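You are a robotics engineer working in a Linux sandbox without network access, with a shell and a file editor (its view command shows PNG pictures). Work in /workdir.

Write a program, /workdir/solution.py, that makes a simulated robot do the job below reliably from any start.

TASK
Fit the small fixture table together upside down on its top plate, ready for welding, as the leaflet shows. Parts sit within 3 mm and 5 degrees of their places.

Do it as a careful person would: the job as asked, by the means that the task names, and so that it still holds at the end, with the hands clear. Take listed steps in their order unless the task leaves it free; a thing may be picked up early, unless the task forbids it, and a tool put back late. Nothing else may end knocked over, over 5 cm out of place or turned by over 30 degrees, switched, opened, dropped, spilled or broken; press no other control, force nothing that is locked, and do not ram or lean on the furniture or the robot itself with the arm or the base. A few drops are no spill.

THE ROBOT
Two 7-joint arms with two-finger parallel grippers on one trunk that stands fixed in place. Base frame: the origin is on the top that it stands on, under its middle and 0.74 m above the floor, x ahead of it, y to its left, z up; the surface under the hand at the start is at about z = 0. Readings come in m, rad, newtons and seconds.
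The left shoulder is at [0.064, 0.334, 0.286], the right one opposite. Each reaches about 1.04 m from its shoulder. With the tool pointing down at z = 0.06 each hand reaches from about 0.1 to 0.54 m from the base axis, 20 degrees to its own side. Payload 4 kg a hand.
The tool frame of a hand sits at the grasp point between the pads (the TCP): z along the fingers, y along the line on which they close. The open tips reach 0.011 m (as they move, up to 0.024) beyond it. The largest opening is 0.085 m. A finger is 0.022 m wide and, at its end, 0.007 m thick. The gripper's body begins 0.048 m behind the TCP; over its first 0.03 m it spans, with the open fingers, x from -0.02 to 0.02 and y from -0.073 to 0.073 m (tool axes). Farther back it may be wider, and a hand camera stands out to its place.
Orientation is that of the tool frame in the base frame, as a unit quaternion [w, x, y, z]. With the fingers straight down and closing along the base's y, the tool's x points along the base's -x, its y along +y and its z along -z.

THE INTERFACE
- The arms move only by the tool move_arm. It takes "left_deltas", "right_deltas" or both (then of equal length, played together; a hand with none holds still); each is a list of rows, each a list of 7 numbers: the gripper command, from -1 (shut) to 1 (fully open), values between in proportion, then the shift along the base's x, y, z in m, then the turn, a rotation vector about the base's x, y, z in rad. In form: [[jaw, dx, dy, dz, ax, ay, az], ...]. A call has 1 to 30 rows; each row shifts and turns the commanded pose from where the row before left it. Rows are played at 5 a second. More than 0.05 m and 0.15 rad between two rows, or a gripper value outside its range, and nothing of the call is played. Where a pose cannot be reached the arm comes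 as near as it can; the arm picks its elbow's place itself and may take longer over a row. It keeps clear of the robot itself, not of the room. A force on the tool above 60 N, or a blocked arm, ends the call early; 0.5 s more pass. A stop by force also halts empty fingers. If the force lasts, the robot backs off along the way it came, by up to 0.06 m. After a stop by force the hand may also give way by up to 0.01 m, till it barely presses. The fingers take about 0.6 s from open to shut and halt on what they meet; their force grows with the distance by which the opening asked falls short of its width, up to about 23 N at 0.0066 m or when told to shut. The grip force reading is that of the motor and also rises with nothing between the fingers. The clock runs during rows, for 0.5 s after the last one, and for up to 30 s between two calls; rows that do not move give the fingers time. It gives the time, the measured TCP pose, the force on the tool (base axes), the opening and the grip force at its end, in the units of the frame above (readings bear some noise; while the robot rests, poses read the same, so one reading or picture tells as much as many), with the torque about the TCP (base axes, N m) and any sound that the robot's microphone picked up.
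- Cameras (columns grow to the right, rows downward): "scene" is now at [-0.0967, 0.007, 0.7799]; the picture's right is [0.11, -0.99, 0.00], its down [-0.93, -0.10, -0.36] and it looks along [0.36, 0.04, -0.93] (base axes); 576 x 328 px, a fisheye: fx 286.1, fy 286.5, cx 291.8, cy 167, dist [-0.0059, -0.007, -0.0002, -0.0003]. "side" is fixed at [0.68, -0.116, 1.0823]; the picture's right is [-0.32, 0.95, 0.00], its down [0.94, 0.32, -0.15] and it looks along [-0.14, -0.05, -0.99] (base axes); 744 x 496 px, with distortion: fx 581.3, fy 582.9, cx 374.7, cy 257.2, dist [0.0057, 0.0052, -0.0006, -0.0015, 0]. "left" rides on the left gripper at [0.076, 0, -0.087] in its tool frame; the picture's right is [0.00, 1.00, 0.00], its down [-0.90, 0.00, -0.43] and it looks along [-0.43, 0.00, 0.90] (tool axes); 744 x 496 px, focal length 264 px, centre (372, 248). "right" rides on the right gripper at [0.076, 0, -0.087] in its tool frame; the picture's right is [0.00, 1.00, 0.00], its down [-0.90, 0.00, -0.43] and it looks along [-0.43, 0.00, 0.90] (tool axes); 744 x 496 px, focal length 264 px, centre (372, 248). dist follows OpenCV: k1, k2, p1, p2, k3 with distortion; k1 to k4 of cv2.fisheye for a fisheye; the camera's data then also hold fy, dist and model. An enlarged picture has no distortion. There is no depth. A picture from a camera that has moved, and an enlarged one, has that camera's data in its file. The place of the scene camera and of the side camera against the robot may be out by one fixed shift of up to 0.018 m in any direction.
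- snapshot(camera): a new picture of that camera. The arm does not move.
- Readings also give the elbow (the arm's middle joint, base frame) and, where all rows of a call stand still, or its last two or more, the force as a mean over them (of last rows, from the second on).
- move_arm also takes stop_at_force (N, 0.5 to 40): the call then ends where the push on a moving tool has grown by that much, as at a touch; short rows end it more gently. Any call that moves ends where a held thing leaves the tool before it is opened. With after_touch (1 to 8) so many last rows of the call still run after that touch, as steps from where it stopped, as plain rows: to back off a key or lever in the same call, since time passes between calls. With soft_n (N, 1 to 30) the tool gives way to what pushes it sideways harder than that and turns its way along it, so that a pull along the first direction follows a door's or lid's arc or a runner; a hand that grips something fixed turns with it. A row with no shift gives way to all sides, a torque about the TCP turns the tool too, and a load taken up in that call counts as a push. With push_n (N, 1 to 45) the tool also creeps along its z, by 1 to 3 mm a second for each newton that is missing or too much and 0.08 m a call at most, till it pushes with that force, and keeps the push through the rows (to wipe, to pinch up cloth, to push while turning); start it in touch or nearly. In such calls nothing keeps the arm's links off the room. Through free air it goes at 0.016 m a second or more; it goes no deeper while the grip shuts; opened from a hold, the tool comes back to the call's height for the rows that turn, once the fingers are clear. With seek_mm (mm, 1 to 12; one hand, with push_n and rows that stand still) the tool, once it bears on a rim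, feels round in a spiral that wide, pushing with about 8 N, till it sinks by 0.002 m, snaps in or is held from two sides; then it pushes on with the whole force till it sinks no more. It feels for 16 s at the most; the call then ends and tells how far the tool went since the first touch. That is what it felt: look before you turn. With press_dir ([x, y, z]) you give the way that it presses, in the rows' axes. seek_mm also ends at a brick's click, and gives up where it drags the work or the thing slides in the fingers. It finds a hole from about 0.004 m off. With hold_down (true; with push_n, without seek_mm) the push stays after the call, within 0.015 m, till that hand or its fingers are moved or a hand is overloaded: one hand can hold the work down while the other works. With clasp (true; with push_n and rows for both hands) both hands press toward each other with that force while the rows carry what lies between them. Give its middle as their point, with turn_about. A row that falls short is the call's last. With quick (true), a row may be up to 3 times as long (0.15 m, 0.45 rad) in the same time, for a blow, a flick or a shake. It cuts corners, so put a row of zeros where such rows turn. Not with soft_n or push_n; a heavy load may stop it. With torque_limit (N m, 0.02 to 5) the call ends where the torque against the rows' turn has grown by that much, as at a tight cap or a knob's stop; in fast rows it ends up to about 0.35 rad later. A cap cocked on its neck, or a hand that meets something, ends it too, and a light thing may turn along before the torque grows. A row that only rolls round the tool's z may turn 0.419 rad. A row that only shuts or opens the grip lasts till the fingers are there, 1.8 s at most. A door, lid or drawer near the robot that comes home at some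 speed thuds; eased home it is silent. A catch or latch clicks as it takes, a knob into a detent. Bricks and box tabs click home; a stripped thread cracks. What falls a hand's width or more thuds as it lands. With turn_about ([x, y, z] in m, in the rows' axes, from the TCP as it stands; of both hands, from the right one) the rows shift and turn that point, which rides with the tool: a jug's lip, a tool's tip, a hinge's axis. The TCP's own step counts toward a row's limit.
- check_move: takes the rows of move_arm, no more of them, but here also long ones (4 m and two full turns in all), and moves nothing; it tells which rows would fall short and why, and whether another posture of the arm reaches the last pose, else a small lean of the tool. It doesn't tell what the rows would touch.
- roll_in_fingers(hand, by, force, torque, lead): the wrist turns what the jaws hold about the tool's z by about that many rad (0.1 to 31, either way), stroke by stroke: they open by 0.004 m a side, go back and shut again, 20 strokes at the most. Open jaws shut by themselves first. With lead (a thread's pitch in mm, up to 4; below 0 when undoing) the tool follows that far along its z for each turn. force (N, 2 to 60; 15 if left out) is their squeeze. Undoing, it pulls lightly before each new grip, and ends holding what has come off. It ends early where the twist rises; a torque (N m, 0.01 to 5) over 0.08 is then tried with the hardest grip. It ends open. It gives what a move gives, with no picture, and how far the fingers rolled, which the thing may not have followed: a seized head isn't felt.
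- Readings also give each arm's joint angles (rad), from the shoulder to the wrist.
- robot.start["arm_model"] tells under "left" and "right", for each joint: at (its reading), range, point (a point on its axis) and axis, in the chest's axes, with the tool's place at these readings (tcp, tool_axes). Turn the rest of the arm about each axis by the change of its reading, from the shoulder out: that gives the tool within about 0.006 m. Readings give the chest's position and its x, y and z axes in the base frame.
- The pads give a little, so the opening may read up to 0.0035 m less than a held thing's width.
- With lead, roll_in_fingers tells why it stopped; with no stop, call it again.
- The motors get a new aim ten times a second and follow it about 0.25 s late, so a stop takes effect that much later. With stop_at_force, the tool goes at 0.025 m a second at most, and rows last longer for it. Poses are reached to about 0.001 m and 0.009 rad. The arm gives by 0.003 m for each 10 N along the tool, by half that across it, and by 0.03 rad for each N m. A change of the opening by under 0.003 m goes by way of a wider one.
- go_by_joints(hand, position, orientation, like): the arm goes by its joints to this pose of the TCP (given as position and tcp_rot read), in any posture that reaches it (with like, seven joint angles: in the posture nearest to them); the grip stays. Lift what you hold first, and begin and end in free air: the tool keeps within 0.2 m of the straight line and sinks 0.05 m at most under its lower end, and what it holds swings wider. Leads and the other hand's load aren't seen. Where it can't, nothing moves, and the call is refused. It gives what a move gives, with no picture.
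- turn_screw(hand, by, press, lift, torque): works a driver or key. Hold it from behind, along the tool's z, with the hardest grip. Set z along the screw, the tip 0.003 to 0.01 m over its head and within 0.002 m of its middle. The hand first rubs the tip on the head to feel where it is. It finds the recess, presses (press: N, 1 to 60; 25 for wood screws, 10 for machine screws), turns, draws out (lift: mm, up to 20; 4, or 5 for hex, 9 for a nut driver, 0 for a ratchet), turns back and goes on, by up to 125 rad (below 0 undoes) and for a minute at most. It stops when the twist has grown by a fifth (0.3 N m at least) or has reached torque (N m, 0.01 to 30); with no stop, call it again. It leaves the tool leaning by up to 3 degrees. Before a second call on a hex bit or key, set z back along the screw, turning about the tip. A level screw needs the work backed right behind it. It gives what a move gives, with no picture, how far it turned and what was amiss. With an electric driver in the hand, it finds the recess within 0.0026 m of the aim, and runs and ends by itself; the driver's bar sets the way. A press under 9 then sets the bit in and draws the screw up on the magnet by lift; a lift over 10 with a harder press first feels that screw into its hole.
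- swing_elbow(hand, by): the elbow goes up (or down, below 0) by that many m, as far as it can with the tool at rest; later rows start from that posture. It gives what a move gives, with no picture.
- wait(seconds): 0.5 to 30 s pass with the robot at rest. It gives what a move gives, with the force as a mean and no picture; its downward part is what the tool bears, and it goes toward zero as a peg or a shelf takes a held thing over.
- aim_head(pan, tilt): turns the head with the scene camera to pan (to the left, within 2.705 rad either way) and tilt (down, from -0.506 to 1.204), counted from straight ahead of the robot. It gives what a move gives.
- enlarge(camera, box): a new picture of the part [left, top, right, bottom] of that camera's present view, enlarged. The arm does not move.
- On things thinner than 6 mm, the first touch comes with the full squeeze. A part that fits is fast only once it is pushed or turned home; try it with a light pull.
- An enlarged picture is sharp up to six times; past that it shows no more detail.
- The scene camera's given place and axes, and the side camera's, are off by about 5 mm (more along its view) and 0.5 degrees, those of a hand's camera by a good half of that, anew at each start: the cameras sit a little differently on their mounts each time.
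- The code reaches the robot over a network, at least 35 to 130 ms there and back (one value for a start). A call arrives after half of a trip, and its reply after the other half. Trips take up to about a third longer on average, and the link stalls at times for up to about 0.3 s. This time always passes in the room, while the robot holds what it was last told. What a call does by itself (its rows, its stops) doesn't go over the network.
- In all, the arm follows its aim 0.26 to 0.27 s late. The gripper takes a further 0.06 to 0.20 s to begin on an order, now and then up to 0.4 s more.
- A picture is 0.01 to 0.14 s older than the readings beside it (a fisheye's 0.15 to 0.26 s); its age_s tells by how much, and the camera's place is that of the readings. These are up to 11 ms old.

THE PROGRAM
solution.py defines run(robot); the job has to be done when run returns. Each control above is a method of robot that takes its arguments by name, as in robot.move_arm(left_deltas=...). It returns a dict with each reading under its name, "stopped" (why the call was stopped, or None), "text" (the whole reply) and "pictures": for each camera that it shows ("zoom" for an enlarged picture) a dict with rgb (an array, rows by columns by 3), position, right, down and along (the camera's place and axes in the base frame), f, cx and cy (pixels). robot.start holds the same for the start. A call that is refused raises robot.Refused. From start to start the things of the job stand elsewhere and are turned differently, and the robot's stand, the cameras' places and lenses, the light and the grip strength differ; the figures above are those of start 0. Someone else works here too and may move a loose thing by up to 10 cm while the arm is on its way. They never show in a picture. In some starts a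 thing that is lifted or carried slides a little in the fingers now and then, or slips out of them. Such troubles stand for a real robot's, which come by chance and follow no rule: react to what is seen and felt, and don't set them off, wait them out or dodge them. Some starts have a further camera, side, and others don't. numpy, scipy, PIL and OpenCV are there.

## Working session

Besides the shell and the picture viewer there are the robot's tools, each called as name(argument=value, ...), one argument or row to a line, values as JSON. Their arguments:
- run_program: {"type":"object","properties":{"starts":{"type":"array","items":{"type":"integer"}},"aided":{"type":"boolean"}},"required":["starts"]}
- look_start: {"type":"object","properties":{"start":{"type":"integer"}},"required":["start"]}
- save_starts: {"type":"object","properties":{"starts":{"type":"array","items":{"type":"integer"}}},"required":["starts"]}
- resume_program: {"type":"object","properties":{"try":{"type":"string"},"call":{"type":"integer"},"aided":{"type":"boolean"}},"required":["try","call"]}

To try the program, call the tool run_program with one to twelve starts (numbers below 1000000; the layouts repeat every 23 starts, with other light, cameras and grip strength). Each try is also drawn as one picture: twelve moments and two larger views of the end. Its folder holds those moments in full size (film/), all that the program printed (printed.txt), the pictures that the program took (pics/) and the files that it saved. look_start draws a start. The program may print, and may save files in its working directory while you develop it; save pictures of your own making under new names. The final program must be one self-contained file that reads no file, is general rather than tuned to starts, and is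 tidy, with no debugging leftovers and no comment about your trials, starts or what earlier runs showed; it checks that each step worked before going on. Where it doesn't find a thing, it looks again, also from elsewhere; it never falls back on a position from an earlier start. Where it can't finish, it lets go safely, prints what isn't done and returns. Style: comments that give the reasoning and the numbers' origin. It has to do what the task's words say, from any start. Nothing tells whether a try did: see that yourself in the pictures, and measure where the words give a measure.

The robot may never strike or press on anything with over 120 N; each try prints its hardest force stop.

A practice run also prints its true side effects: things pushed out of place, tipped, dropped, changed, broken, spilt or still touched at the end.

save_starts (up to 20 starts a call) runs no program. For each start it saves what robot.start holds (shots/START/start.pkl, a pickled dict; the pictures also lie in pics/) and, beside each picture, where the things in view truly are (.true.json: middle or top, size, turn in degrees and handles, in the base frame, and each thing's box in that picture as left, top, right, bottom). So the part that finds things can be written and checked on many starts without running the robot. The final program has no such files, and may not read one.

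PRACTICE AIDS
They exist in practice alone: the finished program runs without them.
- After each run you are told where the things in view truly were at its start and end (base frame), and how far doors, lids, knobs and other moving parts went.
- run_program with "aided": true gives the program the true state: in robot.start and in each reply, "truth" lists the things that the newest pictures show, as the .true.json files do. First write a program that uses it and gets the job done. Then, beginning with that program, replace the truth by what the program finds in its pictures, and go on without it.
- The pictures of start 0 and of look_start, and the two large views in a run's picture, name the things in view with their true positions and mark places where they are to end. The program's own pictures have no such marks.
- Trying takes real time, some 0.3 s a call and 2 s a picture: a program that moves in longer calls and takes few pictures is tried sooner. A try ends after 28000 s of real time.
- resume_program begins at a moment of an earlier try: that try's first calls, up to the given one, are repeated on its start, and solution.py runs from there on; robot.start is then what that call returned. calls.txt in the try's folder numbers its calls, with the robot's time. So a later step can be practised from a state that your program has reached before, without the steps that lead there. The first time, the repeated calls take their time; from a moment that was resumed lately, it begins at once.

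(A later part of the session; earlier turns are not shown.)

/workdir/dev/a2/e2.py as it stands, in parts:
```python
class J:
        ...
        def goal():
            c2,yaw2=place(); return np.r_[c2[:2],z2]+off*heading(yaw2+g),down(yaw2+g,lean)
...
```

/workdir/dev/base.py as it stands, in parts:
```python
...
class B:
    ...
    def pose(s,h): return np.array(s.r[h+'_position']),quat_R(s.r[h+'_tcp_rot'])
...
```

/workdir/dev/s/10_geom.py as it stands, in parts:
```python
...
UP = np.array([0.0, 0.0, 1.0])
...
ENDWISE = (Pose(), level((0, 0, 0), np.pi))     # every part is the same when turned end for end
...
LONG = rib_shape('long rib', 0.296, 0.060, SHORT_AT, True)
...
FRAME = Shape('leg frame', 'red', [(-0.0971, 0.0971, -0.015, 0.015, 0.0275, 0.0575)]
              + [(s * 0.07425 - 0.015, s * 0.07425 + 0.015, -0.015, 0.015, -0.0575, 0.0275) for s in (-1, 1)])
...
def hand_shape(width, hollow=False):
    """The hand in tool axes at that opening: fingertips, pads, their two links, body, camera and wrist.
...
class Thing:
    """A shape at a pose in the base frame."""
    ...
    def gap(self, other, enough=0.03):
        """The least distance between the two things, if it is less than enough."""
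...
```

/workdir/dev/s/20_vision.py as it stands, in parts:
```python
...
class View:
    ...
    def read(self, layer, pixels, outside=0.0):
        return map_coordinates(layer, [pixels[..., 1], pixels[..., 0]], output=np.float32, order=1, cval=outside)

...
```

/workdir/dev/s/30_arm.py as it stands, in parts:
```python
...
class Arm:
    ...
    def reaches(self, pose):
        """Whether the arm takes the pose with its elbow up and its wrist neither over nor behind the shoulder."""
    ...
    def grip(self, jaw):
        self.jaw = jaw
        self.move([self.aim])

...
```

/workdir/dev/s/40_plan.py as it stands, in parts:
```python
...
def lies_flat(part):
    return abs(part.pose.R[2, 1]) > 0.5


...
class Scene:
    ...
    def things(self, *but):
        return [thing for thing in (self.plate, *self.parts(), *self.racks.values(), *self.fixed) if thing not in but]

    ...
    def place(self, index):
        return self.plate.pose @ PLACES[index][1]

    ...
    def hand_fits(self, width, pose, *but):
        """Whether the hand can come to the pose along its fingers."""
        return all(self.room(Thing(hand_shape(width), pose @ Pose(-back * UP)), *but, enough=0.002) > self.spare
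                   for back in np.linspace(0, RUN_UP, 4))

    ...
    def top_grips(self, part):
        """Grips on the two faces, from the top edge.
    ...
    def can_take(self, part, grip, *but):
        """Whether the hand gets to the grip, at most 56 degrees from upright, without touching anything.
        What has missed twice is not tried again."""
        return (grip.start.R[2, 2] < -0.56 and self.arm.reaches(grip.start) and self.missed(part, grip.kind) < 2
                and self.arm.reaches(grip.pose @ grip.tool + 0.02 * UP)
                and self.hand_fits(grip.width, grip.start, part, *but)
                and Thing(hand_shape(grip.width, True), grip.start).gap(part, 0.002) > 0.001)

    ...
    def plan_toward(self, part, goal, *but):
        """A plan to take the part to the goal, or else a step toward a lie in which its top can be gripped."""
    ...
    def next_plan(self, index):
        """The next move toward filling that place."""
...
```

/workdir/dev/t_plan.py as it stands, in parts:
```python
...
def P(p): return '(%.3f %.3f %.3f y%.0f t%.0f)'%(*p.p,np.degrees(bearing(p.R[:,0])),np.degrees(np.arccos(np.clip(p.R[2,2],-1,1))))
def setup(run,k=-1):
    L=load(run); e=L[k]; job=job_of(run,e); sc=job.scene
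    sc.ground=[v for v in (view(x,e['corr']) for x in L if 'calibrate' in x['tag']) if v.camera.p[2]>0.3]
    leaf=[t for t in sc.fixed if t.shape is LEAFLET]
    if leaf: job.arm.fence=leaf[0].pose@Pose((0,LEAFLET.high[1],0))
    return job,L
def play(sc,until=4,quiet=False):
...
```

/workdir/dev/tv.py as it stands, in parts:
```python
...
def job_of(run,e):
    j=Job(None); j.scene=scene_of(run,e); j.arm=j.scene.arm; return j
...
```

run_program(
  starts=[9,16,18,19,26,27,29,34,31,35],
  aided=true,
)

```text
start 9: the program ran to its end; ended at 1129 s after 618 calls; force stops 0; side effects: none; picture: runs/026_start9/film.png
truly, at the start (base frame, m): long rib middle [0.817, 0.175, 0.024], turned -90.0 degrees; short rib middle [0.217, 0.135, 0.024], turned -90.0 degrees; long rib middle [0.772, 0.175, 0.024], turned -90.0 degrees; short rib middle [0.172, 0.135, 0.024], turned -90.0 degrees; long rib middle [0.727, 0.175, 0.024], turned -90.0 degrees; short rib middle [0.127, 0.135, 0.024], turned -90.0 degrees; long rib middle [0.682, 0.175, 0.024], turned -90.0 degrees; short rib middle [0.082, 0.135, 0.024], turned -90.0 degrees; red leg frame middle [0.55, 0.298, 0.058], turned 171.0 degrees; red leg frame middle [0.24, 0.33, 0.058], turned 169.0 degrees; leaflet middle [0.546, -0.158, 0.133], turned -174.0 degrees; slotted top plate middle [0.45, 0.135, 0.003], turned -180.0 degrees
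truly, at the end (base frame, m): long rib middle [0.449, 0.01, 0.021], turned -179.0 degrees; short rib middle [0.217, 0.135, 0.024], turned -90.0 degrees; long rib middle [0.447, 0.159, 0.021], turned -179.0 degrees; short rib middle [0.172, 0.135, 0.024], turned -90.0 degrees; long rib middle [0.448, 0.103, 0.007], turned -179.0 degrees; short rib middle [0.127, 0.135, 0.024], turned -90.0 degrees; long rib middle [0.449, 0.036, 0.02], turned 1.0 degrees; short rib middle [0.082, 0.135, 0.024], turned -90.0 degrees; red leg frame middle [0.548, 0.343, 0.058], turned 180.0 degrees; red leg frame middle [0.24, 0.33, 0.058], turned 169.0 degrees
Not done: it found no way there; nothing moved. Not fitted: long rib, long rib, short rib, short rib, short rib, short rib, leg frame, leg frame.

start 16: the program ran to its end; ended at 2178 s after 1158 calls; force stops 0; side effects: none; picture: runs/026_start16/film.png
truly, at the start (base frame, m): long rib middle [0.817, 0.175, 0.024], turned -90.0 degrees; short rib middle [0.217, 0.135, 0.024], turned -90.0 degrees; long rib middle [0.772, 0.175, 0.024], turned -90.0 degrees; short rib middle [0.172, 0.135, 0.024], turned -90.0 degrees; long rib middle [0.728, 0.175, 0.024], turned -90.0 degrees; short rib middle [0.127, 0.135, 0.024], turned -90.0 degrees; long rib middle [0.683, 0.175, 0.024], turned -90.0 degrees; short rib middle [0.083, 0.135, 0.024], turned -90.0 degrees; red leg frame middle [0.518, 0.284, 0.058], turned -177.0 degrees; red leg frame middle [0.271, 0.329, 0.058], turned 23.0 degrees; leaflet middle [0.392, -0.152, 0.133], turned -179.0 degrees; slotted top plate middle [0.45, 0.135, 0.003], turned -180.0 degrees
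truly, at the end (base frame, m): long rib middle [0.435, 0.262, 0.002], turned -1.0 degrees; short rib middle [0.217, 0.135, 0.024], turned -90.0 degrees; long rib middle [0.45, 0.022, 0.006], turned 0.0 degrees; short rib middle [0.172, 0.135, 0.024], turned -90.0 degrees; long rib middle [0.45, 0.125, 0.007], turned 0.0 degrees; short rib middle [0.127, 0.135, 0.024], turned -90.0 degrees; long rib middle [0.45, 0.022, 0.01], turned 0.0 degrees; short rib middle [0.083, 0.135, 0.024], turned -90.0 degrees; red leg frame middle [0.614, -0.02, 0.058], turned 180.0 degrees; red leg frame middle [0.271, 0.329, 0.058], turned 23.0 degrees; leaflet middle [0.392, -0.152, 0.133], turned -179.0 degrees; slotted top plate middle [0.45, 0.131, 0.003], turned -180.0 degrees
solution.py:1828: RuntimeWarning: invalid value encountered in arccos
  if isinstance(v, Grip): return '[%s cost %.2f tool-tilt %.0f roll %.0f]' % (v.kind, v.cost, np.degrees(np.arccos(-v.start.R[2, 2])), np.degrees(np.arcsin(v.pose.R[2, 1])))
solution.py:1828: RuntimeWarning: invalid value encountered in arcsin
  if isinstance(v, Grip): return '[%s cost %.2f tool-tilt %.0f roll %.0f]' % (v.kind, v.cost, np.degrees(np.arccos(-v.start.R[2, 2])), np.degrees(np.arcsin(v.pose.R[2, 1])))
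Not done: a part is lost. Not fitted: long rib, long rib, long rib, long rib, short rib, short rib, short rib, short rib, leg frame, leg frame.

start 18: the program ran to its end; ended at 2389 s after 1427 calls; force stops 0; side effects: none; picture: runs/026_start18/film.png
truly, at the start (base frame, m): long rib middle [0.817, 0.175, 0.024], turned -90.0 degrees; short rib middle [0.217, 0.135, 0.024], turned -90.0 degrees; long rib middle [0.772, 0.175, 0.024], turned -90.0 degrees; short rib middle [0.172, 0.135, 0.024], turned -90.0 degrees; long rib middle [0.728, 0.175, 0.024], turned -90.0 degrees; short rib middle [0.127, 0.135, 0.024], turned -90.0 degrees; long rib middle [0.683, 0.175, 0.024], turned -90.0 degrees; short rib middle [0.083, 0.135, 0.024], turned -90.0 degrees; red leg frame middle [0.516, 0.304, 0.058], turned -162.0 degrees; red leg frame middle [0.239, 0.319, 0.058], turned 21.0 degrees; leaflet middle [0.514, -0.188, 0.133], turned 178.0 degrees; slotted top plate middle [0.45, 0.135, 0.003], turned -180.0 degrees
truly, at the end (base frame, m): long rib middle [0.452, 0.134, 0.021], turned -1.0 degrees; short rib middle [0.217, 0.135, 0.024], turned -90.0 degrees; long rib middle [0.451, 0.076, 0.007], turned 180.0 degrees; short rib middle [0.172, 0.135, 0.024], turned -90.0 degrees; long rib middle [0.15, -0.092, 0.002], turned -149.0 degrees; short rib middle [0.127, 0.135, 0.024], turned -90.0 degrees; long rib middle [0.451, 0.021, 0.021], turned -1.0 degrees; short rib middle [0.083, 0.135, 0.024], turned -90.0 degrees; red leg frame middle [0.619, -0.029, 0.058], turned -166.0 degrees; red leg frame middle [0.239, 0.319, 0.058], turned 21.0 degrees; slotted top plate middle [0.451, 0.077, 0.003], turned 179.0 degrees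; leaflet middle [0.514, -0.189, 0.133], turned 178.0 degrees
Not done: too many tries have failed. Not fitted: long rib, long rib, short rib, short rib, short rib, short rib, leg frame, leg frame.

start 19: the program ran to its end; ended at 815 s after 569 calls; force stops 0; side effects: none; picture: runs/026_start19/film.png
truly, at the start (base frame, m): long rib middle [0.817, 0.175, 0.024], turned -90.0 degrees; short rib middle [0.217, 0.135, 0.024], turned -90.0 degrees; long rib middle [0.772, 0.175, 0.024], turned -90.0 degrees; short rib middle [0.172, 0.135, 0.024], turned -90.0 degrees; long rib middle [0.727, 0.175, 0.024], turned -90.0 degrees; short rib middle [0.127, 0.135, 0.024], turned -90.0 degrees; long rib middle [0.682, 0.175, 0.024], turned -90.0 degrees; short rib middle [0.082, 0.135, 0.024], turned -90.0 degrees; red leg frame middle [0.536, 0.32, 0.058], turned -164.0 degrees; red leg frame middle [0.273, 0.301, 0.058], turned 172.0 degrees; leaflet middle [0.363, -0.138, 0.133], turned 179.0 degrees; slotted top plate middle [0.45, 0.135, 0.003], turned -180.0 degrees
truly, at the end (base frame, m): long rib middle [0.45, 0.043, 0.021], turned 0.0 degrees; short rib middle [0.349, 0.135, 0.021], turned -90.0 degrees; long rib middle [0.45, 0.191, 0.021], turned 180.0 degrees; short rib middle [0.552, 0.135, 0.021], turned -90.0 degrees; long rib middle [0.45, 0.227, 0.021], turned 0.0 degrees; short rib middle [0.313, 0.135, 0.021], turned -90.0 degrees; long rib middle [0.45, 0.078, 0.021], turned 0.0 degrees; short rib middle [0.587, 0.135, 0.021], turned -90.0 degrees; red leg frame middle [0.332, 0.135, 0.063], turned 90.0 degrees; red leg frame middle [0.57, 0.134, 0.063], turned 90.0 degrees; slotted top plate middle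 [0.45, 0.135, 0.003], turned 180.0 degrees; leaflet middle [0.363, -0.138, 0.133], turned 179.0 degrees
All ten parts are seen at their places.

start 26: the program ran to its end; ended at 2061 s after 1303 calls; force stops 0; side effects: none; picture: runs/026_start26/film.png
truly, at the start (base frame, m): long rib middle [0.817, 0.175, 0.024], turned -90.0 degrees; short rib middle [0.217, 0.135, 0.024], turned -90.0 degrees; long rib middle [0.772, 0.175, 0.024], turned -90.0 degrees; short rib middle [0.172, 0.135, 0.024], turned -90.0 degrees; long rib middle [0.728, 0.175, 0.024], turned -90.0 degrees; short rib middle [0.127, 0.135, 0.024], turned -90.0 degrees; long rib middle [0.683, 0.175, 0.024], turned -90.0 degrees; short rib middle [0.083, 0.135, 0.024], turned -90.0 degrees; red leg frame middle [0.558, 0.319, 0.058], turned 13.0 degrees; red leg frame middle [0.321, 0.323, 0.058], turned 18.0 degrees; leaflet middle [0.477, -0.129, 0.133], turned 177.0 degrees; slotted top plate middle [0.45, 0.135, 0.003], turned -180.0 degrees
truly, at the end (base frame, m): long rib middle [0.445, -0.002, 0.021], turned 177.0 degrees; short rib middle [0.217, 0.135, 0.024], turned -90.0 degrees; long rib middle [0.452, 0.147, 0.021], turned 177.0 degrees; short rib middle [0.172, 0.135, 0.024], turned -90.0 degrees; long rib middle [0.446, 0.034, 0.021], turned -3.0 degrees; short rib middle [0.127, 0.135, 0.024], turned -90.0 degrees; long rib middle [0.449, 0.077, 0.007], turned -3.0 degrees; short rib middle [0.083, 0.135, 0.024], turned -90.0 degrees; red leg frame middle [0.558, 0.335, 0.058], turned 0.0 degrees; red leg frame middle [0.321, 0.323, 0.058], turned 18.0 degrees; slotted top plate middle [0.449, 0.09, 0.003], turned 177.0 degrees;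 leaflet middle [0.477, -0.129, 0.133], turned 177.0 degrees
Not done: too many tries have failed. Not fitted: long rib, short rib, short rib, short rib, short rib, leg frame, leg frame.

start 27: the program ran to its end; ended at 2261 s after 1226 calls; force stops 0; side effects: none; picture: runs/026_start27/film.png
truly, at the start (base frame, m): long rib middle [0.817, 0.175, 0.024], turned -90.0 degrees; short rib middle [0.217, 0.135, 0.024], turned -90.0 degrees; long rib middle [0.772, 0.175, 0.024], turned -90.0 degrees; short rib middle [0.172, 0.135, 0.024], turned -90.0 degrees; long rib middle [0.728, 0.175, 0.024], turned -90.0 degrees; short rib middle [0.127, 0.135, 0.024], turned -90.0 degrees; long rib middle [0.683, 0.175, 0.024], turned -90.0 degrees; short rib middle [0.083, 0.135, 0.024], turned -90.0 degrees; red leg frame middle [0.503, 0.317, 0.058], turned 178.0 degrees; red leg frame middle [0.226, 0.281, 0.058], turned 174.0 degrees; leaflet middle [0.452, -0.182, 0.133], turned -169.0 degrees; slotted top plate middle [0.45, 0.135, 0.003], turned -180.0 degrees
truly, at the end (base frame, m): long rib middle [0.45, 0.118, 0.007], turned 1.0 degrees; short rib middle [0.217, 0.135, 0.024], turned -90.0 degrees; long rib middle [0.449, 0.175, 0.021], turned -179.0 degrees; short rib middle [0.172, 0.135, 0.024], turned -90.0 degrees; long rib middle [0.459, -0.033, 0.002], turned -2.0 degrees; short rib middle [0.127, 0.135, 0.024], turned -90.0 degrees; long rib middle [0.45, 0.062, 0.021], turned 1.0 degrees; short rib middle [0.083, 0.135, 0.024], turned -90.0 degrees; red leg frame middle [0.503, 0.317, 0.058], turned 178.0 degrees; red leg frame middle [0.226, 0.281, 0.058], turned 174.0 degrees; leaflet middle [0.455, -0.186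, 0.133], turned -168.0 degrees; slotted top plate middle [0.45, 0.118, 0.003], turned -179.0 degrees
Not done: too many tries have failed. Not fitted: long rib, long rib, short rib, short rib, short rib, short rib, leg frame, leg frame.

start 29: the program ran to its end; ended at 1979 s after 1316 calls; force stops 0; side effects: none; picture: runs/026_start29/film.png
truly, at the start (base frame, m): long rib middle [0.817, 0.175, 0.024], turned -90.0 degrees; short rib middle [0.217, 0.135, 0.024], turned -90.0 degrees; long rib middle [0.772, 0.175, 0.024], turned -90.0 degrees; short rib middle [0.172, 0.135, 0.024], turned -90.0 degrees; long rib middle [0.728, 0.175, 0.024], turned -90.0 degrees; short rib middle [0.127, 0.135, 0.024], turned -90.0 degrees; long rib middle [0.683, 0.175, 0.024], turned -90.0 degrees; short rib middle [0.083, 0.135, 0.024], turned -90.0 degrees; red leg frame middle [0.538, 0.317, 0.058], turned 158.0 degrees; red leg frame middle [0.276, 0.301, 0.058], turned -164.0 degrees; leaflet middle [0.492, -0.154, 0.133], turned -171.0 degrees; slotted top plate middle [0.45, 0.135, 0.003], turned -180.0 degrees
truly, at the end (base frame, m): long rib middle [0.448, 0.057, 0.007], turned 3.0 degrees; short rib middle [0.217, 0.135, 0.024], turned -90.0 degrees; long rib middle [0.453, -0.033, 0.021], turned 3.0 degrees; short rib middle [0.172, 0.135, 0.024], turned -90.0 degrees; long rib middle [0.445, 0.115, 0.021], turned 3.0 degrees; short rib middle [0.127, 0.135, 0.024], turned -90.0 degrees; long rib middle [0.45, 0.002, 0.021], turned 3.0 degrees; short rib middle [0.083, 0.135, 0.024], turned -90.0 degrees; red leg frame middle [0.719, 0.108, 0.058], turned 90.0 degrees; red leg frame middle [0.276, 0.301, 0.058],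 turned -164.0 degrees; slotted top plate middle [0.448, 0.058, 0.003], turned -177.0 degrees; leaflet middle [0.492, -0.154, 0.133], turned -171.0 degrees
Not done: too many tries have failed. Not fitted: long rib, short rib, short rib, short rib, short rib, leg frame, leg frame.

start 34: the program ran to its end; ended at 2217 s after 1349 calls; force stops 0; side effects: none; picture: runs/026_start34/film.png
truly, at the start (base frame, m): long rib middle [0.817, 0.175, 0.024], turned -90.0 degrees; short rib middle [0.217, 0.135, 0.024], turned -90.0 degrees; long rib middle [0.772, 0.175, 0.024], turned -90.0 degrees; short rib middle [0.172, 0.135, 0.024], turned -90.0 degrees; long rib middle [0.728, 0.175, 0.024], turned -90.0 degrees; short rib middle [0.127, 0.135, 0.024], turned -90.0 degrees; long rib middle [0.683, 0.175, 0.024], turned -90.0 degrees; short rib middle [0.083, 0.135, 0.024], turned -90.0 degrees; red leg frame middle [0.642, 0.19, 0.058], turned 89.0 degrees; red leg frame middle [0.239, 0.303, 0.058], turned 13.0 degrees; leaflet middle [0.565, -0.142, 0.133], turned -174.0 degrees; slotted top plate middle [0.45, 0.135, 0.003], turned -180.0 degrees
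truly, at the end (base frame, m): long rib middle [0.45, 0.171, 0.021], turned -179.0 degrees; short rib middle [0.217, 0.135, 0.024], turned -90.0 degrees; long rib middle [0.451, 0.105, 0.007], turned 1.0 degrees; short rib middle [0.172, 0.135, 0.024], turned -90.0 degrees; long rib middle [0.451, 0.058, 0.021], turned 1.0 degrees; short rib middle [0.127, 0.135, 0.024], turned -90.0 degrees; long rib middle [0.67, 0.174, 0.019], turned -106.0 degrees; short rib middle [0.083, 0.135, 0.024], turned -90.0 degrees; red leg frame middle [0.658, 0.361, 0.058], turned -180.0 degrees; red leg frame middle [0.239, 0.303, 0.058], turned 13.0 degrees; slotted top plate middle [0.451, 0.114, 0.003], turned -179.0 degrees; leaflet middle [0.565, -0.142, 0.133], turned -174.0 degrees
Not done: too many tries have failed. Not fitted: long rib, long rib, short rib, short rib, short rib, short rib, leg frame, leg frame.

start 31: the program ran to its end; ended at 2719 s after 1433 calls; force stops 1, the hardest at 60 N; side effects: none; picture: runs/026_start31/film.png
truly, at the start (base frame, m): long rib middle [0.817, 0.175, 0.024], turned -90.0 degrees; short rib middle [0.217, 0.135, 0.024], turned -90.0 degrees; long rib middle [0.772, 0.175, 0.024], turned -90.0 degrees; short rib middle [0.172, 0.135, 0.024], turned -90.0 degrees; long rib middle [0.727, 0.175, 0.024], turned -90.0 degrees; short rib middle [0.127, 0.135, 0.024], turned -90.0 degrees; long rib middle [0.682, 0.175, 0.024], turned -90.0 degrees; short rib middle [0.082, 0.135, 0.024], turned -90.0 degrees; red leg frame middle [0.47, 0.356, 0.058], turned 178.0 degrees; red leg frame middle [0.361, 0.29, 0.058], turned -172.0 degrees; leaflet middle [0.367, -0.143, 0.133], turned 168.0 degrees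; slotted top plate middle [0.45, 0.135, 0.003], turned -180.0 degrees
truly, at the end (base frame, m): long rib middle [0.45, 0.043, 0.021], turned 0.0 degrees; short rib middle [0.217, 0.135, 0.024], turned -90.0 degrees; long rib middle [0.45, 0.191, 0.021], turned 180.0 degrees; short rib middle [0.172, 0.135, 0.024], turned -90.0 degrees; long rib middle [0.68, 0.164, 0.014], turned -116.0 degrees; short rib middle [0.127, 0.135, 0.024], turned -90.0 degrees; long rib middle [0.45, 0.079, 0.021], turned 0.0 degrees; short rib middle [0.082, 0.135, 0.024], turned -90.0 degrees; red leg frame middle [0.47, 0.356, 0.058], turned 178.0 degrees; red leg frame middle [0.619, -0.009, 0.058], turned -180.0 degrees; slotted top plate middle [0.45, 0.135, 0.003], turned 180.0 degrees
Not done: too many tries have failed. Not fitted: long rib, short rib, short rib, short rib, short rib, leg frame, leg frame.

start 35: the program ran to its end; ended at 2038 s after 1331 calls; force stops 0; side effects: none; picture: runs/026_start35/film.png
truly, at the start (base frame, m): long rib middle [0.817, 0.175, 0.024], turned -90.0 degrees; short rib middle [0.217, 0.135, 0.024], turned -90.0 degrees; long rib middle [0.772, 0.175, 0.024], turned -90.0 degrees; short rib middle [0.172, 0.135, 0.024], turned -90.0 degrees; long rib middle [0.728, 0.175, 0.024], turned -90.0 degrees; short rib middle [0.127, 0.135, 0.024], turned -90.0 degrees; long rib middle [0.683, 0.175, 0.024], turned -90.0 degrees; short rib middle [0.083, 0.135, 0.024], turned -90.0 degrees; red leg frame middle [0.495, 0.28, 0.058], turned 180.0 degrees; red leg frame middle [0.251, 0.341, 0.058], turned -178.0 degrees; leaflet middle [0.559, -0.145, 0.133], turned 163.0 degrees; slotted top plate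 middle [0.45, 0.135, 0.003], turned -180.0 degrees
truly, at the end (base frame, m): long rib middle [0.453, -0.002, 0.021], turned 2.0 degrees; short rib middle [0.217, 0.135, 0.024], turned -90.0 degrees; long rib middle [0.449, 0.146, 0.021], turned -178.0 degrees; short rib middle [0.172, 0.135, 0.024], turned -90.0 degrees; long rib middle [0.452, 0.033, 0.021], turned 2.0 degrees; short rib middle [0.127, 0.135, 0.024], turned -90.0 degrees; long rib middle [0.45, 0.089, 0.007], turned 2.0 degrees; short rib middle [0.083, 0.135, 0.024], turned -90.0 degrees; red leg frame middle [0.494, 0.324, 0.058], turned -180.0 degrees; red leg frame middle [0.251, 0.341, 0.058], turned -178.0 degrees; slotted top plate middle [0.45, 0.089, 0.003], turned -178.0 degrees
Not done: too many tries have failed. Not fitted: long rib, short rib, short rib, short rib, short rib, leg frame, leg frame.
```

```bash
cd /workdir; cat /tmp/bash_jobs.1000/15805e4bfc41/stdout; python dev/brief.py 026 | cut -c1-650
```

```text
0 020_start0 6 (0.285 -0.081 0.012 y40 t120) False top! face face face face face face face face face face face face face face face face face face face face face face face face face face face face face
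bad 0 of 60 []
1 020_start1 3 (0.525 0.073 0.041 y155 t65) False side top face face side face face side face face side face face side face face side face face side face face side face face side face face side face c
2 020_start2 6 (0.256 0.150 0.011 y92 t67) False top! face face face face face face face face face face face face face face face face face face face face face face face face face face face face face c
3 020_start5 6 (0.179 0.123 0.020 y86 t90) False top! face face face face face face face face face face face face face face face face face face face face face face face face face face face face face c
6 020_start9 3 (0.641 0.127 0.011 y100 t61) False NO PLAN 3 cpu 3
7 020_start10 7 (0.284 0.117 0.026 y86 t90) False side face face face face face face face face face face face face face face face face face face face face face face face face face face face face face 
9 020_start12 3 (0.680 0.203 0.020 y101 t90) False face side face face side face face side face face side face face side face face side face face side face face side face face side face face side face
10 017_start7 6 (0.559 0.389 0.020 y133 t90) False top! face side face face face face face face face face face face face face face face face face face face face face face face face face face face face
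11 019_start22 1 (0.613 0.173 0.027 y87 t89) False side top! top! face face side face face side face face side face face side face face side face face side face face side face face side face face side
13 020_start1 7 (0.337 0.136 0.043 y85 t90) False side face face face face face face face face face face face face face face face face face face face face face face face face face face face face face 
15 020_start5 7 (0.465 0.116 0.043 y94 t90) False side face face face face face face face face face face face face face face face face face face face face face face face face face face face face face 
16 020_start6 4 (0.231 0.127 0.020 y76 t90) False top! top! top! face side face face face face face face face face face face face face face face face face face face face face face face face face face 
17 020_start8 5 (0.223 0.110 0.017 y71 t89) False top! top! face face face side face face face face face face face face face face face face face face face face face face face face face face face face 
18 020_start9 7 (0.205 0.146 0.020 y106 t90) False face face face side face face face face face face face face face face face face face face face face face face face face face face face face face face
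20 020_start11 7 (0.343 0.141 0.043 y94 t90) False side face face face face face face face face face face face face face face face face face face face face face face face face face face face face face
22 017_start7 6 (0.551 0.374 0.013 y149 t92) False top! face side face face face face face face face face face face face face face face face face face face face face face face face face face face face
23 019_start22 0 (0.649 0.172 0.014 y98 t90) False top! top! top! face side face face side face face side face face side face face side face face side face face side face face side face face side face
25 020_start1 4 (0.207 0.090 0.017 y90 t90) False top! top! top! face face face face face face face face face face face face face face face face face face face face face face face face face face face 
26 020_start2 6 (0.194 0.165 0.020 y103 t90) False top! face face face side face face face face face face face face face face face face face face face face face face face face face face face face face
27 020_start5 0 (0.702 0.165 0.035 y79 t113) False side top! top! top! face face side face face side face face side face face side face face side face face side face face side face face side face face
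29 020_start8 7 (0.334 0.132 0.043 y91 t90) False side face face face face face face face face face face face face face face face face face face face face face face face face face face face face face 
30 020_start9 0 (0.563 0.178 0.007 y87 t90) False side top top! top! top! face face side face face side face face side face face side face face side face face side face face side face face side face c
31 020_start10 4 (0.252 0.115 0.012 y97 t92) False top! top! top! face face face side face face face face face face face face face face face face face face face face face face face face face face face
32 020_start11 7 (0.370 0.148 0.043 y84 t90) False side face face face face face face face face face face face face face face face face face face face face face face face face face face face face face
33 020_start12 7 (0.381 0.136 0.043 y75 t90) False side face face face side face face face face face face face face face face face face face face face face face face face face face face face face face
34 017_start7 0 (0.482 0.173 0.007 y-152 t90) False top side top! top! top! face face side face face side face face side face face side face face side face face side face face side face face side face
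35 019_start22 0 (0.600 0.146 0.007 y104 t95) False side top! top! top! face face side face face side face face side face face side face face side face face side face face side face face side face fac
37 020_start1 1 (0.518 0.125 0.030 y70 t94) False side top top! top! face face side face face side face face side face face side face face side face face side face face side face face side face face c
38 020_start2 1 (0.674 0.181 0.020 y93 t90) False top! top! face side face face side face face side face face side face face side face face side face face side face face side face face side face face 
42 020_start9 0 (0.596 0.201 0.007 y71 t90) False side top top! top! top! face face side face face side face face side face face side face face side face face side face face side face face side face c
46 017_start7 4 (0.554 0.384 0.020 y124 t90) False top! top! top! face side face face face face face face face face face face face face face face face face face face face face face face face face face
48 020_start0 1 (0.478 -0.284 0.031 y80 t97) False side top! top! face face side face face side face face side face face side face face side face face side face face side face face side face face side
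49 020_start1 0 (0.549 0.155 0.007 y108 t90) False side top top! top! top! face face side face face side face face side face face side face face side face face side face face side face face side face 
50 020_start2 6 (0.295 0.106 0.034 y106 t91) False side top! face face face face face face face face face face face face face face face face face face face face face face face face face face face face
51 020_start5 3 (0.706 0.216 0.020 y87 t90) False face face side face face side face face side face face side face face side face face side face face side face face side face face side face face side 
53 020_start8 6 (0.278 0.116 0.025 y79 t90) False side top! face face face face face face face face face face face face face face face face face face face face face face face face face face face face 
54 020_start9 2 (0.630 0.237 0.002 y88 t90) False face top! face face face face face face face face face face face face face face face face face face face face face face face face face face face face 
55 020_start10 7 (0.193 0.132 0.020 y86 t90) False face face side face face face face face face face face face face face face face face face face face face face face face face face face face face face
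56 020_start11 2 (0.628 0.120 0.012 y80 t87) False side top! face face side face face side face face side face face side face face side face face side face face side face face side face face side face
57 020_start12 0 (0.606 0.157 0.006 y91 t100) False side top! top! top! face face side face face side face face side face face side face face side face face side face face side face face side face fac
59 019_start22 6 (0.319 0.135 0.043 y81 t90) False side top! face face face face face face face face face face face face face face face face face face face face face face face face face face face face
60 020_start0 1 (0.646 -0.413 0.036 y34 t63) False side top! top! face 026_start9 | 0#35 aside skimT | 0#49 w1 | 1#78 HOOK long  16/29#88 !!drop#89 LOST#90 fallenl | 1#102 aside | 1#121 w0 | 2#149 w0 | 3#177 DRAG#186 | 3#195 LOST#203 fallenl doubt doubt moved#223 | 0#223 aside HOOK long  2/5#238 | 0#242 DRAG#250 | 0#260 LOST#268 fallenl moved#280 | 0#280 aside NOPLAN#299 LOST#299 noview#379 noview#402 fallenl LOST#423 fallenl | 0#435 DRAG#443 | 0#453 DRAG#461 MOVED slotted top plate [0.45, 0.135, 0.003] [0.449, 0.12, 0.003] -180.0 -179.0#467 MOVED slotted top plate [0.449, 0.12, 0.003] [0.448, 0.102, 0.003] -179.0 -179.0#468 | 0#470 LOST#478 fallenl doubt noview#555 noview#576 SHORT#610 REFUSED go_by_joints it f
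026_start16 | 0#35 aside skimT | 0#49 HOOK long  11/27#59 !!drop#60 LOST#61 fallenl | 0#73 anew w2 | 1#117 w0 | 2#145 w1 | 3#174 HOOK long  9/15#184 !!drop#185 LOST#186 fallenl | 3#198 aside skimF HOOK leg f 3/10#212 !!drop#213 LOST#214 NOTRACK#218 fallenl doubt doubt | 1#234 aside | 1#252 DRAG#260 | 1#270 LOST#278 fallenl doubt doubt doubt fallenl moved#314 | 0#314 aside skimT | 0#328 aside | 0#347 aside | 0#367 DRAG#375 | 0#386 moved#394 | 0#394 DRAG#402 | 0#415 DRAG#424 | 0#435 DRAG#444 | 0#455 moved#463 | 0#463 DRAG#471 | 0#480 DRAG#488 | 0#498 DRAG#506 | 0#515 DRAG#523 | 0#532 DRAG#540 | 0#549 DRAG#557 | 0#566 DRAG#574 | 0#583 DRAG#591 |
026_start18 | 0#35 aside skimT | 0#49 w0 | 1#77 w0 | 2#105 HOOK long  11/16#115 !!drop#116 LOST#117 fallenl doubt doubt doubt doubt | 0#145 aside skimT | 0#159 anew w6 | 1#207 anew !!drop#235 LOST#237 fallenl | 1#249 HOOK long  10/30#263 !!drop#265 LOST#266 fallenl doubt doubt fallenl | 0#295 aside skimF HOOK leg f 10/14#305 !!drop#306 LOST#307 fallenl | 0#320 aside | 0#338 aside | 0#358 anew w0 | 1#400 aside | 1#420 w9F anew w1 | 2#481 DRAG#490 | 2#499 DRAG#507 | 2#516 DRAG#524 | 2#534 DRAG#542 | 2#551 | 2#559 DRAG#567 | 2#576 LOST#584 fallenl moved#596 | 2#596 DRAG#604 | 2#613 LOST#621 fallenl moved#633 NOPLAN#633 LOST#633 fallenl LOST#646 
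026_start19 | 0#35 aside skimT | 0#49 HOOK long  16/27#59 !!drop#60 LOST#61 fallenl | 0#73 anew HOOK long  1/5#100 !!drop#101 LOST#102 fallenl | 0#115 anew w1 | 1#157 HOOK long  2/29#167 !!drop#168 LOST#169 fallenl | 1#206 BLOCKED#220 | 1#220 BLOCKED#234 | 1#234 BLOCKED#246 | 1#246 w1 | 2#280 w1 NOPLAN#309 LOST#309 fallenl | 3#321 w0 | 4#349 w1 | 5#378 w0 | 6#406 w0 | 7#435 w0 | 8#464 HOOK leg f 10/26#474 !!drop#475 LOST#476 fallenl | 8#497 anew w1 | 9#540 w0 END t814.7 cpu160
026_start26 | 0#35 aside skimT | 0#49 !!drop#60 LOST#61 fallenl | 0#73 aside !!drop#89 LOST#90 fallenl | 0#103 aside | 0#122 w3 | 1#153 w2 | 2#183 caught w9 | 3#223 DRAG#231 | 3#241 LOST#249 fallenl moved#262 | 3#262 !!drop#276 LOST#278 fallenl | 3#290 aside | 3#309 DRAG#317 | 3#327 LOST#335 fallenl moved#347 | 3#347 aside HOOK long  3/5#362 NOPLAN#366 LOST#366 fallenl | 3#378 DRAG#386 | 3#396 LOST#404 fallenl moved#416 | 3#416 aside !!drop#432 LOST#433 fallenl | 3#445 aside HOOK long  2/5#460 JOINTS#463 !!drop#463 LOST#464 fallenl | 3#476 DRAG#484 | 3#493 moved#501 | 3#501 DRAG#509 | 3#517 moved#525 | 3#525 aside JOINTS#543 | 0#548 aside | 0
026_start27 REFUSED go_by_joints it found no way there; nothing moved#1 JOINTS#9 | 0#37 w0 | 1#65 HOOK long  5/30#75 !!drop#77 LOST#78 fallenl | 1#90 w1 | 2#123 HOOK long  2/15#133 !!drop#134 LOST#135 fallenl | 2#147 HOOK long  8/16#157 !!drop#158 LOST#159 fallenl doubt | 2#180 aside | 2#199 | 2#207 DRAG#215 | 2#226 LOST#234 fallenl moved#247 | 2#247 DRAG#255 | 2#265 LOST#273 fallenl moved#285 | 2#285 DRAG#293 | 2#302 JOINTS#306 LOST#314 fallenl moved#326 | 2#326 DRAG#335 | 2#345 DRAG#353 | 2#357 DRAG#365 | 2#374 moved#382 | 2#382 aside | 0#400 w0 | 2#433 aside | 0#451 w0 | 2#483 DRAG#491 NOPLAN#500 LOST#500 fallenl LOST#512 fallenl | 2#524 a
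026_start29 | 0#35 w0 | 1#63 w1 | 2#92 caught w13 | 3#137 HOOK long  11/15#147 !!drop#148 LOST#149 fallenl doubt doubt | 1#169 aside skimF | 1#187 aside | 1#207 anew caught w9 | 3#260 DRAG#268 | 3#278 DRAG#286 MOVED slotted top plate [0.45, 0.135, 0.003] [0.45, 0.129, 0.003] -180.0 -180.0#291 MOVED slotted top plate [0.45, 0.129, 0.003] [0.45, 0.125, 0.003] -180.0 -180.0#292 MOVED slotted top plate [0.45, 0.125, 0.003] [0.45, 0.114, 0.003] -180.0 -179.0#293 | 3#296 LOST#304 fallenl moved#316 | 3#316 DRAG#324 | 3#334 LOST#342 fallenl moved#354 | 3#354 DRAG#362 | 3#372 LOST#380 fallenl moved#393 NOPLAN#393 LOST#393 fallenl | 3#405 DRAG#413 | 3#
026_start31 | 0#35 aside skimF | 0#49 caught w9 | 1#90 !!drop#101 LOST#102 fallenl | 1#114 w2 | 2#149 w0 | 3#178 DRAG#186 | 3#196 LOST#204 fallenl moved#216 | 3#216 DRAG#224 | 3#234 JOINTS#238 LOST#246 fallenl moved#258 | 3#258 DRAG#266 | 3#276 JOINTS#280 LOST#288 fallenl moved#300 NOPLAN#300 LOST#300 fallenl | 3#313 DRAG#321 | 3#331 LOST#339 fallenl moved#352 | 3#352 DRAG#360 | 3#370 LOST#378 fallenl moved#390 NOPLAN#390 LOST#390 fallenl | 3#403 DRAG#411 | 3#422 LOST#430 fallenl moved#443 | 3#443 DRAG#451 | 3#462 LOST#470 fallenl moved#482 NOPLAN#482 LOST#482 fallenl | 3#495 DRAG#503 | 3#513 JOINTS#517 LOST#525 fallenl moved#537 | 3#537 DRAG
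026_start34 | 0#35 aside skimF HOOK leg f 16/18#45 !!drop#46 LOST#47 fallenl | 0#59 HOOK long  2/27#69 !!drop#70 LOST#71 fallenl | 0#83 DRAG#91 | 0#100 w0 doubt | 1#140 HOOK long  9/16#154 !!drop#155 LOST#156 fallenl | 1#169 aside skimT | 1#188 aside | 1#208 w0 | 2#236 DRAG#244 | 2#255 aside | 2#274 LOST#282 fallenl moved#294 | 2#294 DRAG#302 | 2#312 aside | 2#331 DRAG#339 | 2#348 aside | 2#367 moved#375 | 2#375 DRAG#383 | 2#392 moved#400 | 2#400 DRAG#408 | 2#418 aside | 2#437 DRAG#445 | 2#455 LOST#463 fallenl moved#475 | 2#475 aside | 2#494 DRAG#502 | 2#512 DRAG#520 MOVED slotted top plate [0.45, 0.135, 0.003] [0.45, 0.126, 0.003] -180.0 -17
026_start35 JOINTS#9 | 0#37 aside skimT | 0#51 HOOK long  6/28#61 !!drop#62 LOST#63 fallenl | 0#75 aside HOOK long  14/16#90 !!drop#91 LOST#92 fallenl | 0#105 !!drop#119 LOST#120 fallenl | 0#132 aside HOOK long  3/14#147 JOINTS#151 !!drop#151 LOST#152 fallenl | 0#164 aside | 0#183 w4 | 1#215 caught w9 | 2#255 w0 | 3#283 DRAG#291 | 3#301 LOST#309 fallenl moved#321 | 3#321 aside | 3#341 DRAG#349 | 3#359 DRAG#367 MOVED slotted top plate [0.45, 0.135, 0.003] [0.45, 0.126, 0.003] -180.0 -179.0#372 MOVED slotted top plate [0.45, 0.126, 0.003] [0.45, 0.12, 0.003] -179.0 -179.0#374 | 3#377 LOST#385 fallenl moved#397 | 3#397 DRAG#405 | 3#415 LOST#423 
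```

```bash
kill -- -$(cat /tmp/bash_jobs.1000/15805e4bfc41/pid) 2>/dev/null; cd /workdir; cat > /tmp/a.py <<'P'
exec(open('/workdir/dev/t_stress.py').read().split("if __name__=='__main__':\n    lo")[0])
run='020_start6'
job,L=setup(run); e=next(x for x in L if 'inspect' in x['tag']); j=job_of(run,e); sc=j.scene; sc.ground=job.scene.ground; j.arm.fence=job.arm.fence
for part in list(sc.loose):
    if part.shape is FRAME: continue
    gs=sorted(sc.top_grips(part),key=lambda g:g.cost)
    ok=[g for g in gs if sc.arm.reaches(g.start) and sc.arm.reaches(g.pose@g.tool+0.02*UP)]
    ok2=[g for g in ok[:60] if sc.can_take(part,g)]
    g=ok[0]; h=Thing(hand_shape(g.width),g.start)
    print(P(part.pose),len(gs),len(ok),len(ok2),'cost %.2f'%g.cost,g.width,[(t.shape.name,round(h.gap(t,0.01)*1e3,1)) for t in sc.things(part) if h.gap(t,0.01)<0.01])
P
python /tmp/a.py
```

```text
(0.818 0.174 0.024 y90 t0) 1054 18 18 cost 2.30 0.023 [('rack', np.float64(4.9))]
(0.773 0.174 0.024 y90 t0) 1054 347 60 cost 0.40 0.021 []
(0.728 0.174 0.024 y90 t0) 1054 816 60 cost 0.00 0.021 []
(0.683 0.174 0.024 y90 t0) 1054 1048 60 cost 0.00 0.021 [('rack', np.float64(5.8))]
(0.218 0.134 0.023 y90 t0) 1054 490 60 cost 0.10 0.021 [('rack', np.float64(5.3))]
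(0.173 0.134 0.023 y90 t0) 1054 372 60 cost 0.30 0.021 []
(0.128 0.134 0.023 y90 t0) 1054 301 60 cost 0.40 0.021 []
(0.083 0.134 0.023 y90 t0) 1054 168 58 cost 0.40 0.021 [('rack', np.float64(4.0))]
```

```bash
cd /workdir; cat > /tmp/a.py <<'P'
exec(open('/workdir/dev/t_stress.py').read().split("if __name__=='__main__':\n    lo")[0])
run='020_start6'
job,L=setup(run); e=next(x for x in L if 'inspect' in x['tag']); j=job_of(run,e); sc=j.scene; sc.ground=job.scene.ground; j.arm.fence=job.arm.fence
print(play(sc,3))
part=[p for p in sc.loose if p.shape is LONG][0]
gs=sorted(sc.top_grips(part),key=lambda g:g.cost)
ok=[g for g in gs if sc.can_take(part,g)]; print(len(ok))
g=ok[0]; goal=sc.place(3)
for end in ENDWISE:
    put=goal@end@g.tool; h=Thing(hand_shape(g.width),put)
    print(sc.arm.reaches(put),sc.hand_fits(g.width,put,part),[(t.shape.name,round(h.gap(t,0.01)*1e3,1)) for t in sc.things(part) if h.gap(t,0.01)<0.01])
print(sc.plan_toward(part,goal)); print(lies_flat(part), sc.next_plan(3).grip.kind)
P
python /tmp/a.py
```

```text
   0 long rib (0.683 0.174 0.024 y90 t0) top cost 0.0 -> PLACE cpu 0.2
   1 long rib (0.728 0.174 0.024 y90 t0) top cost 0.0 -> PLACE cpu 0.2
   2 long rib (0.773 0.174 0.024 y90 t0) top cost 0.5 -> PLACE cpu 0.2
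(True, ['top!', 'top!', 'top!'])
18
True True [('plate', np.float64(3.9)), ('long rib', np.float64(6.2))]
True True [('plate', np.float64(3.9)), ('long rib', np.float64(6.2))]
Plan(part=<__main__.Thing object at 0x7fcc9b2f31b0>, grip=Grip(kind='top', cost=np.float64(2.3), pose=<__main__.Pose object at 0x7fcc9af77d70>, tool=<__main__.Pose object at 0x7fcc9af765d0>, start=<__main__.Pose object at 0x7fcc9af76510>, width=np.float64(0.023)), goal=<__main__.Pose object at 0x7fcc9af80e30>)
False top
```

```bash
cd /workdir; cat > dev/tr.sh <<'E'
#!/bin/bash
# tr.sh RUN from to
awk -v a=$2 -v b=$3 '{ n=substr($3,2)+0 } n>=a && n<=b' /workdir/runs/$1/trace.txt | grep -v "picture\|> both\|> check_parts\|elbow\|> over_pl\|> let_go\|> advance\|> inspect" | sed 's/  */ /g' | cut -d' ' -f4- | cut -c1-${4:-170}
E
chmod +x dev/tr.sh; dev/tr.sh 026_start9 174 200; echo; dev/tr.sh 026_start31 176 190
```

```text
#176 rest error [0. 0. 2.8]
#177 < track_plate True 0.92 0.94 0.90 plate@(0.4500 0.1349 0.0026 y-0.0 t0) vs truth [ 0. 0.1 -0.4] yaw -0.0 tilt 0.0/0
#177 < next_plan PLAN long rib@(0.4502 0.1351 0.0070 y-0.0 t90) [face cost 0.00 tool-tilt 0 roll -90] goal (0.4502 0.1011 0.0070 y180.0 t90) cpu 4.3
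#180 rest error [ 1.7 -0.6 -4. ]
#185 rest error [-1.5 1.9 3.1]
#186 < measure_anew True long rib@(0.4512 0.1340 0.0071 y0.2 t90) vs truth [-0.2 -0. 0.1] yaw 0.2 tilt 90.0/90
#186 < inspect True cpu 2.9
#186 > drag long rib@(0.4512 0.1340 0.0071 y0.2 t90) [face cost 0.00 tool-tilt 0 roll -90] (0.4502 0.1011 0.0070 y180.0 t90)
#189 move ['stop_at_force'] pos-aim [-0.5 -1.9 7.4] z 30.0 F [-0.8 -0.8 1.4] o 50.3 stopped in row 11 (left hand): the force 
#190 move ['push_n'] pos-aim [ 0.5 0.8 -0.5] z 29.5 F [-1.3 -2.3 10.3] o 51.2 
#191 move ['push_n'] pos-aim [-30.8 1.3 0.4] z 29.9 F [ 0.1 -0. 1. ] o 49.5 stopped in row 9 (left hand): the held t ['stopped in row 9 (left hand): the held thing left t
#192 move ['push_n'] pos-aim [-36.1 4.7 -0.8] z 29.1 F [-6.7 0. 13.1] o 51.5 
#193 move ['push_n'] pos-aim [-25.7 4.4 -3.4] z 26.5 F [0.7 0.1 1.2] o 49.2 stopped in row 12 (left hand): the held ['stopped in row 12 (left hand): the held thing left t
#194 move ['push_n'] pos-aim [ 5.3 2.4 -0.8] z 25.7 F [ 5.5 0.7 12.2] o 50.4 
#195 move [] pos-aim [ 0.3 1.8 -8.4] z 62.3 F [ 0.1 1. -0.2] o 49.0 
#195 < next_plan PLAN long rib@(0.4502 0.1011 0.0070 y180.0 t90) [face cost 0.00 tool-tilt 0 roll -90] goal (0.4502 0.1271 0.0070 y180.0 t90) cpu 3.7
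#197 move [] pos-aim [ 0.4 1.5 -10.6] z 190.7 F [ 0.9 -0.3 -1. ] o 85.2 
#198 rest error [ 1.5 -0.2 -10.5]

#177 rest error [ 0.5 -2.3 -0.9]
#178 < track_plate True 0.97 0.97 0.96 plate@(0.4504 0.1347 0.0023 y-0.0 t0) vs truth [-0.4 0.3 -0.7] yaw -0.0 tilt 0.0/0
#178 < next_plan PLAN long rib@(0.7144 0.1737 0.0200 y90.5 t90) [face cost 0.00 tool-tilt 0 roll 90] goal (0.6564 0.1731 0.0200 y-89.5 t90) cpu 2.8
#181 rest error [-0.1 2.7 0.2]
#185 rest error [0.6 2.1 1.2]
#186 < measure 0.98 leg frame@(0.6191 -0.0093 0.0577 y0.2 t0) vs truth [-0.1 0.3 -0.3] yaw 0.2 tilt 0.1/0 0.97 0.99 0.96
#186 < measure_anew True long rib@(0.7143 0.1738 0.0200 y90.5 t90) vs truth [ 0.2 0.3 -0. ] yaw 0.5 tilt 90.0/90
#186 < inspect True 
#186 > drag long rib@(0.7143 0.1738 0.0200 y90.5 t90) [face cost 0.00 tool-tilt 0 roll 90] (0.6564 0.1731 0.0200 y-89.5 t90)
#189 move ['stop_at_force'] pos-aim [ 0. -0.8 7.6] z 43.1 F [-0.1 -0.4 0.7] o 49.9 stopped in row 11 (left hand): the force 
#190 move ['push_n'] pos-aim [ 0.2 -0.1 -0.1] z 43.0 F [-3.7 0.8 6.5] o 50.3 
```

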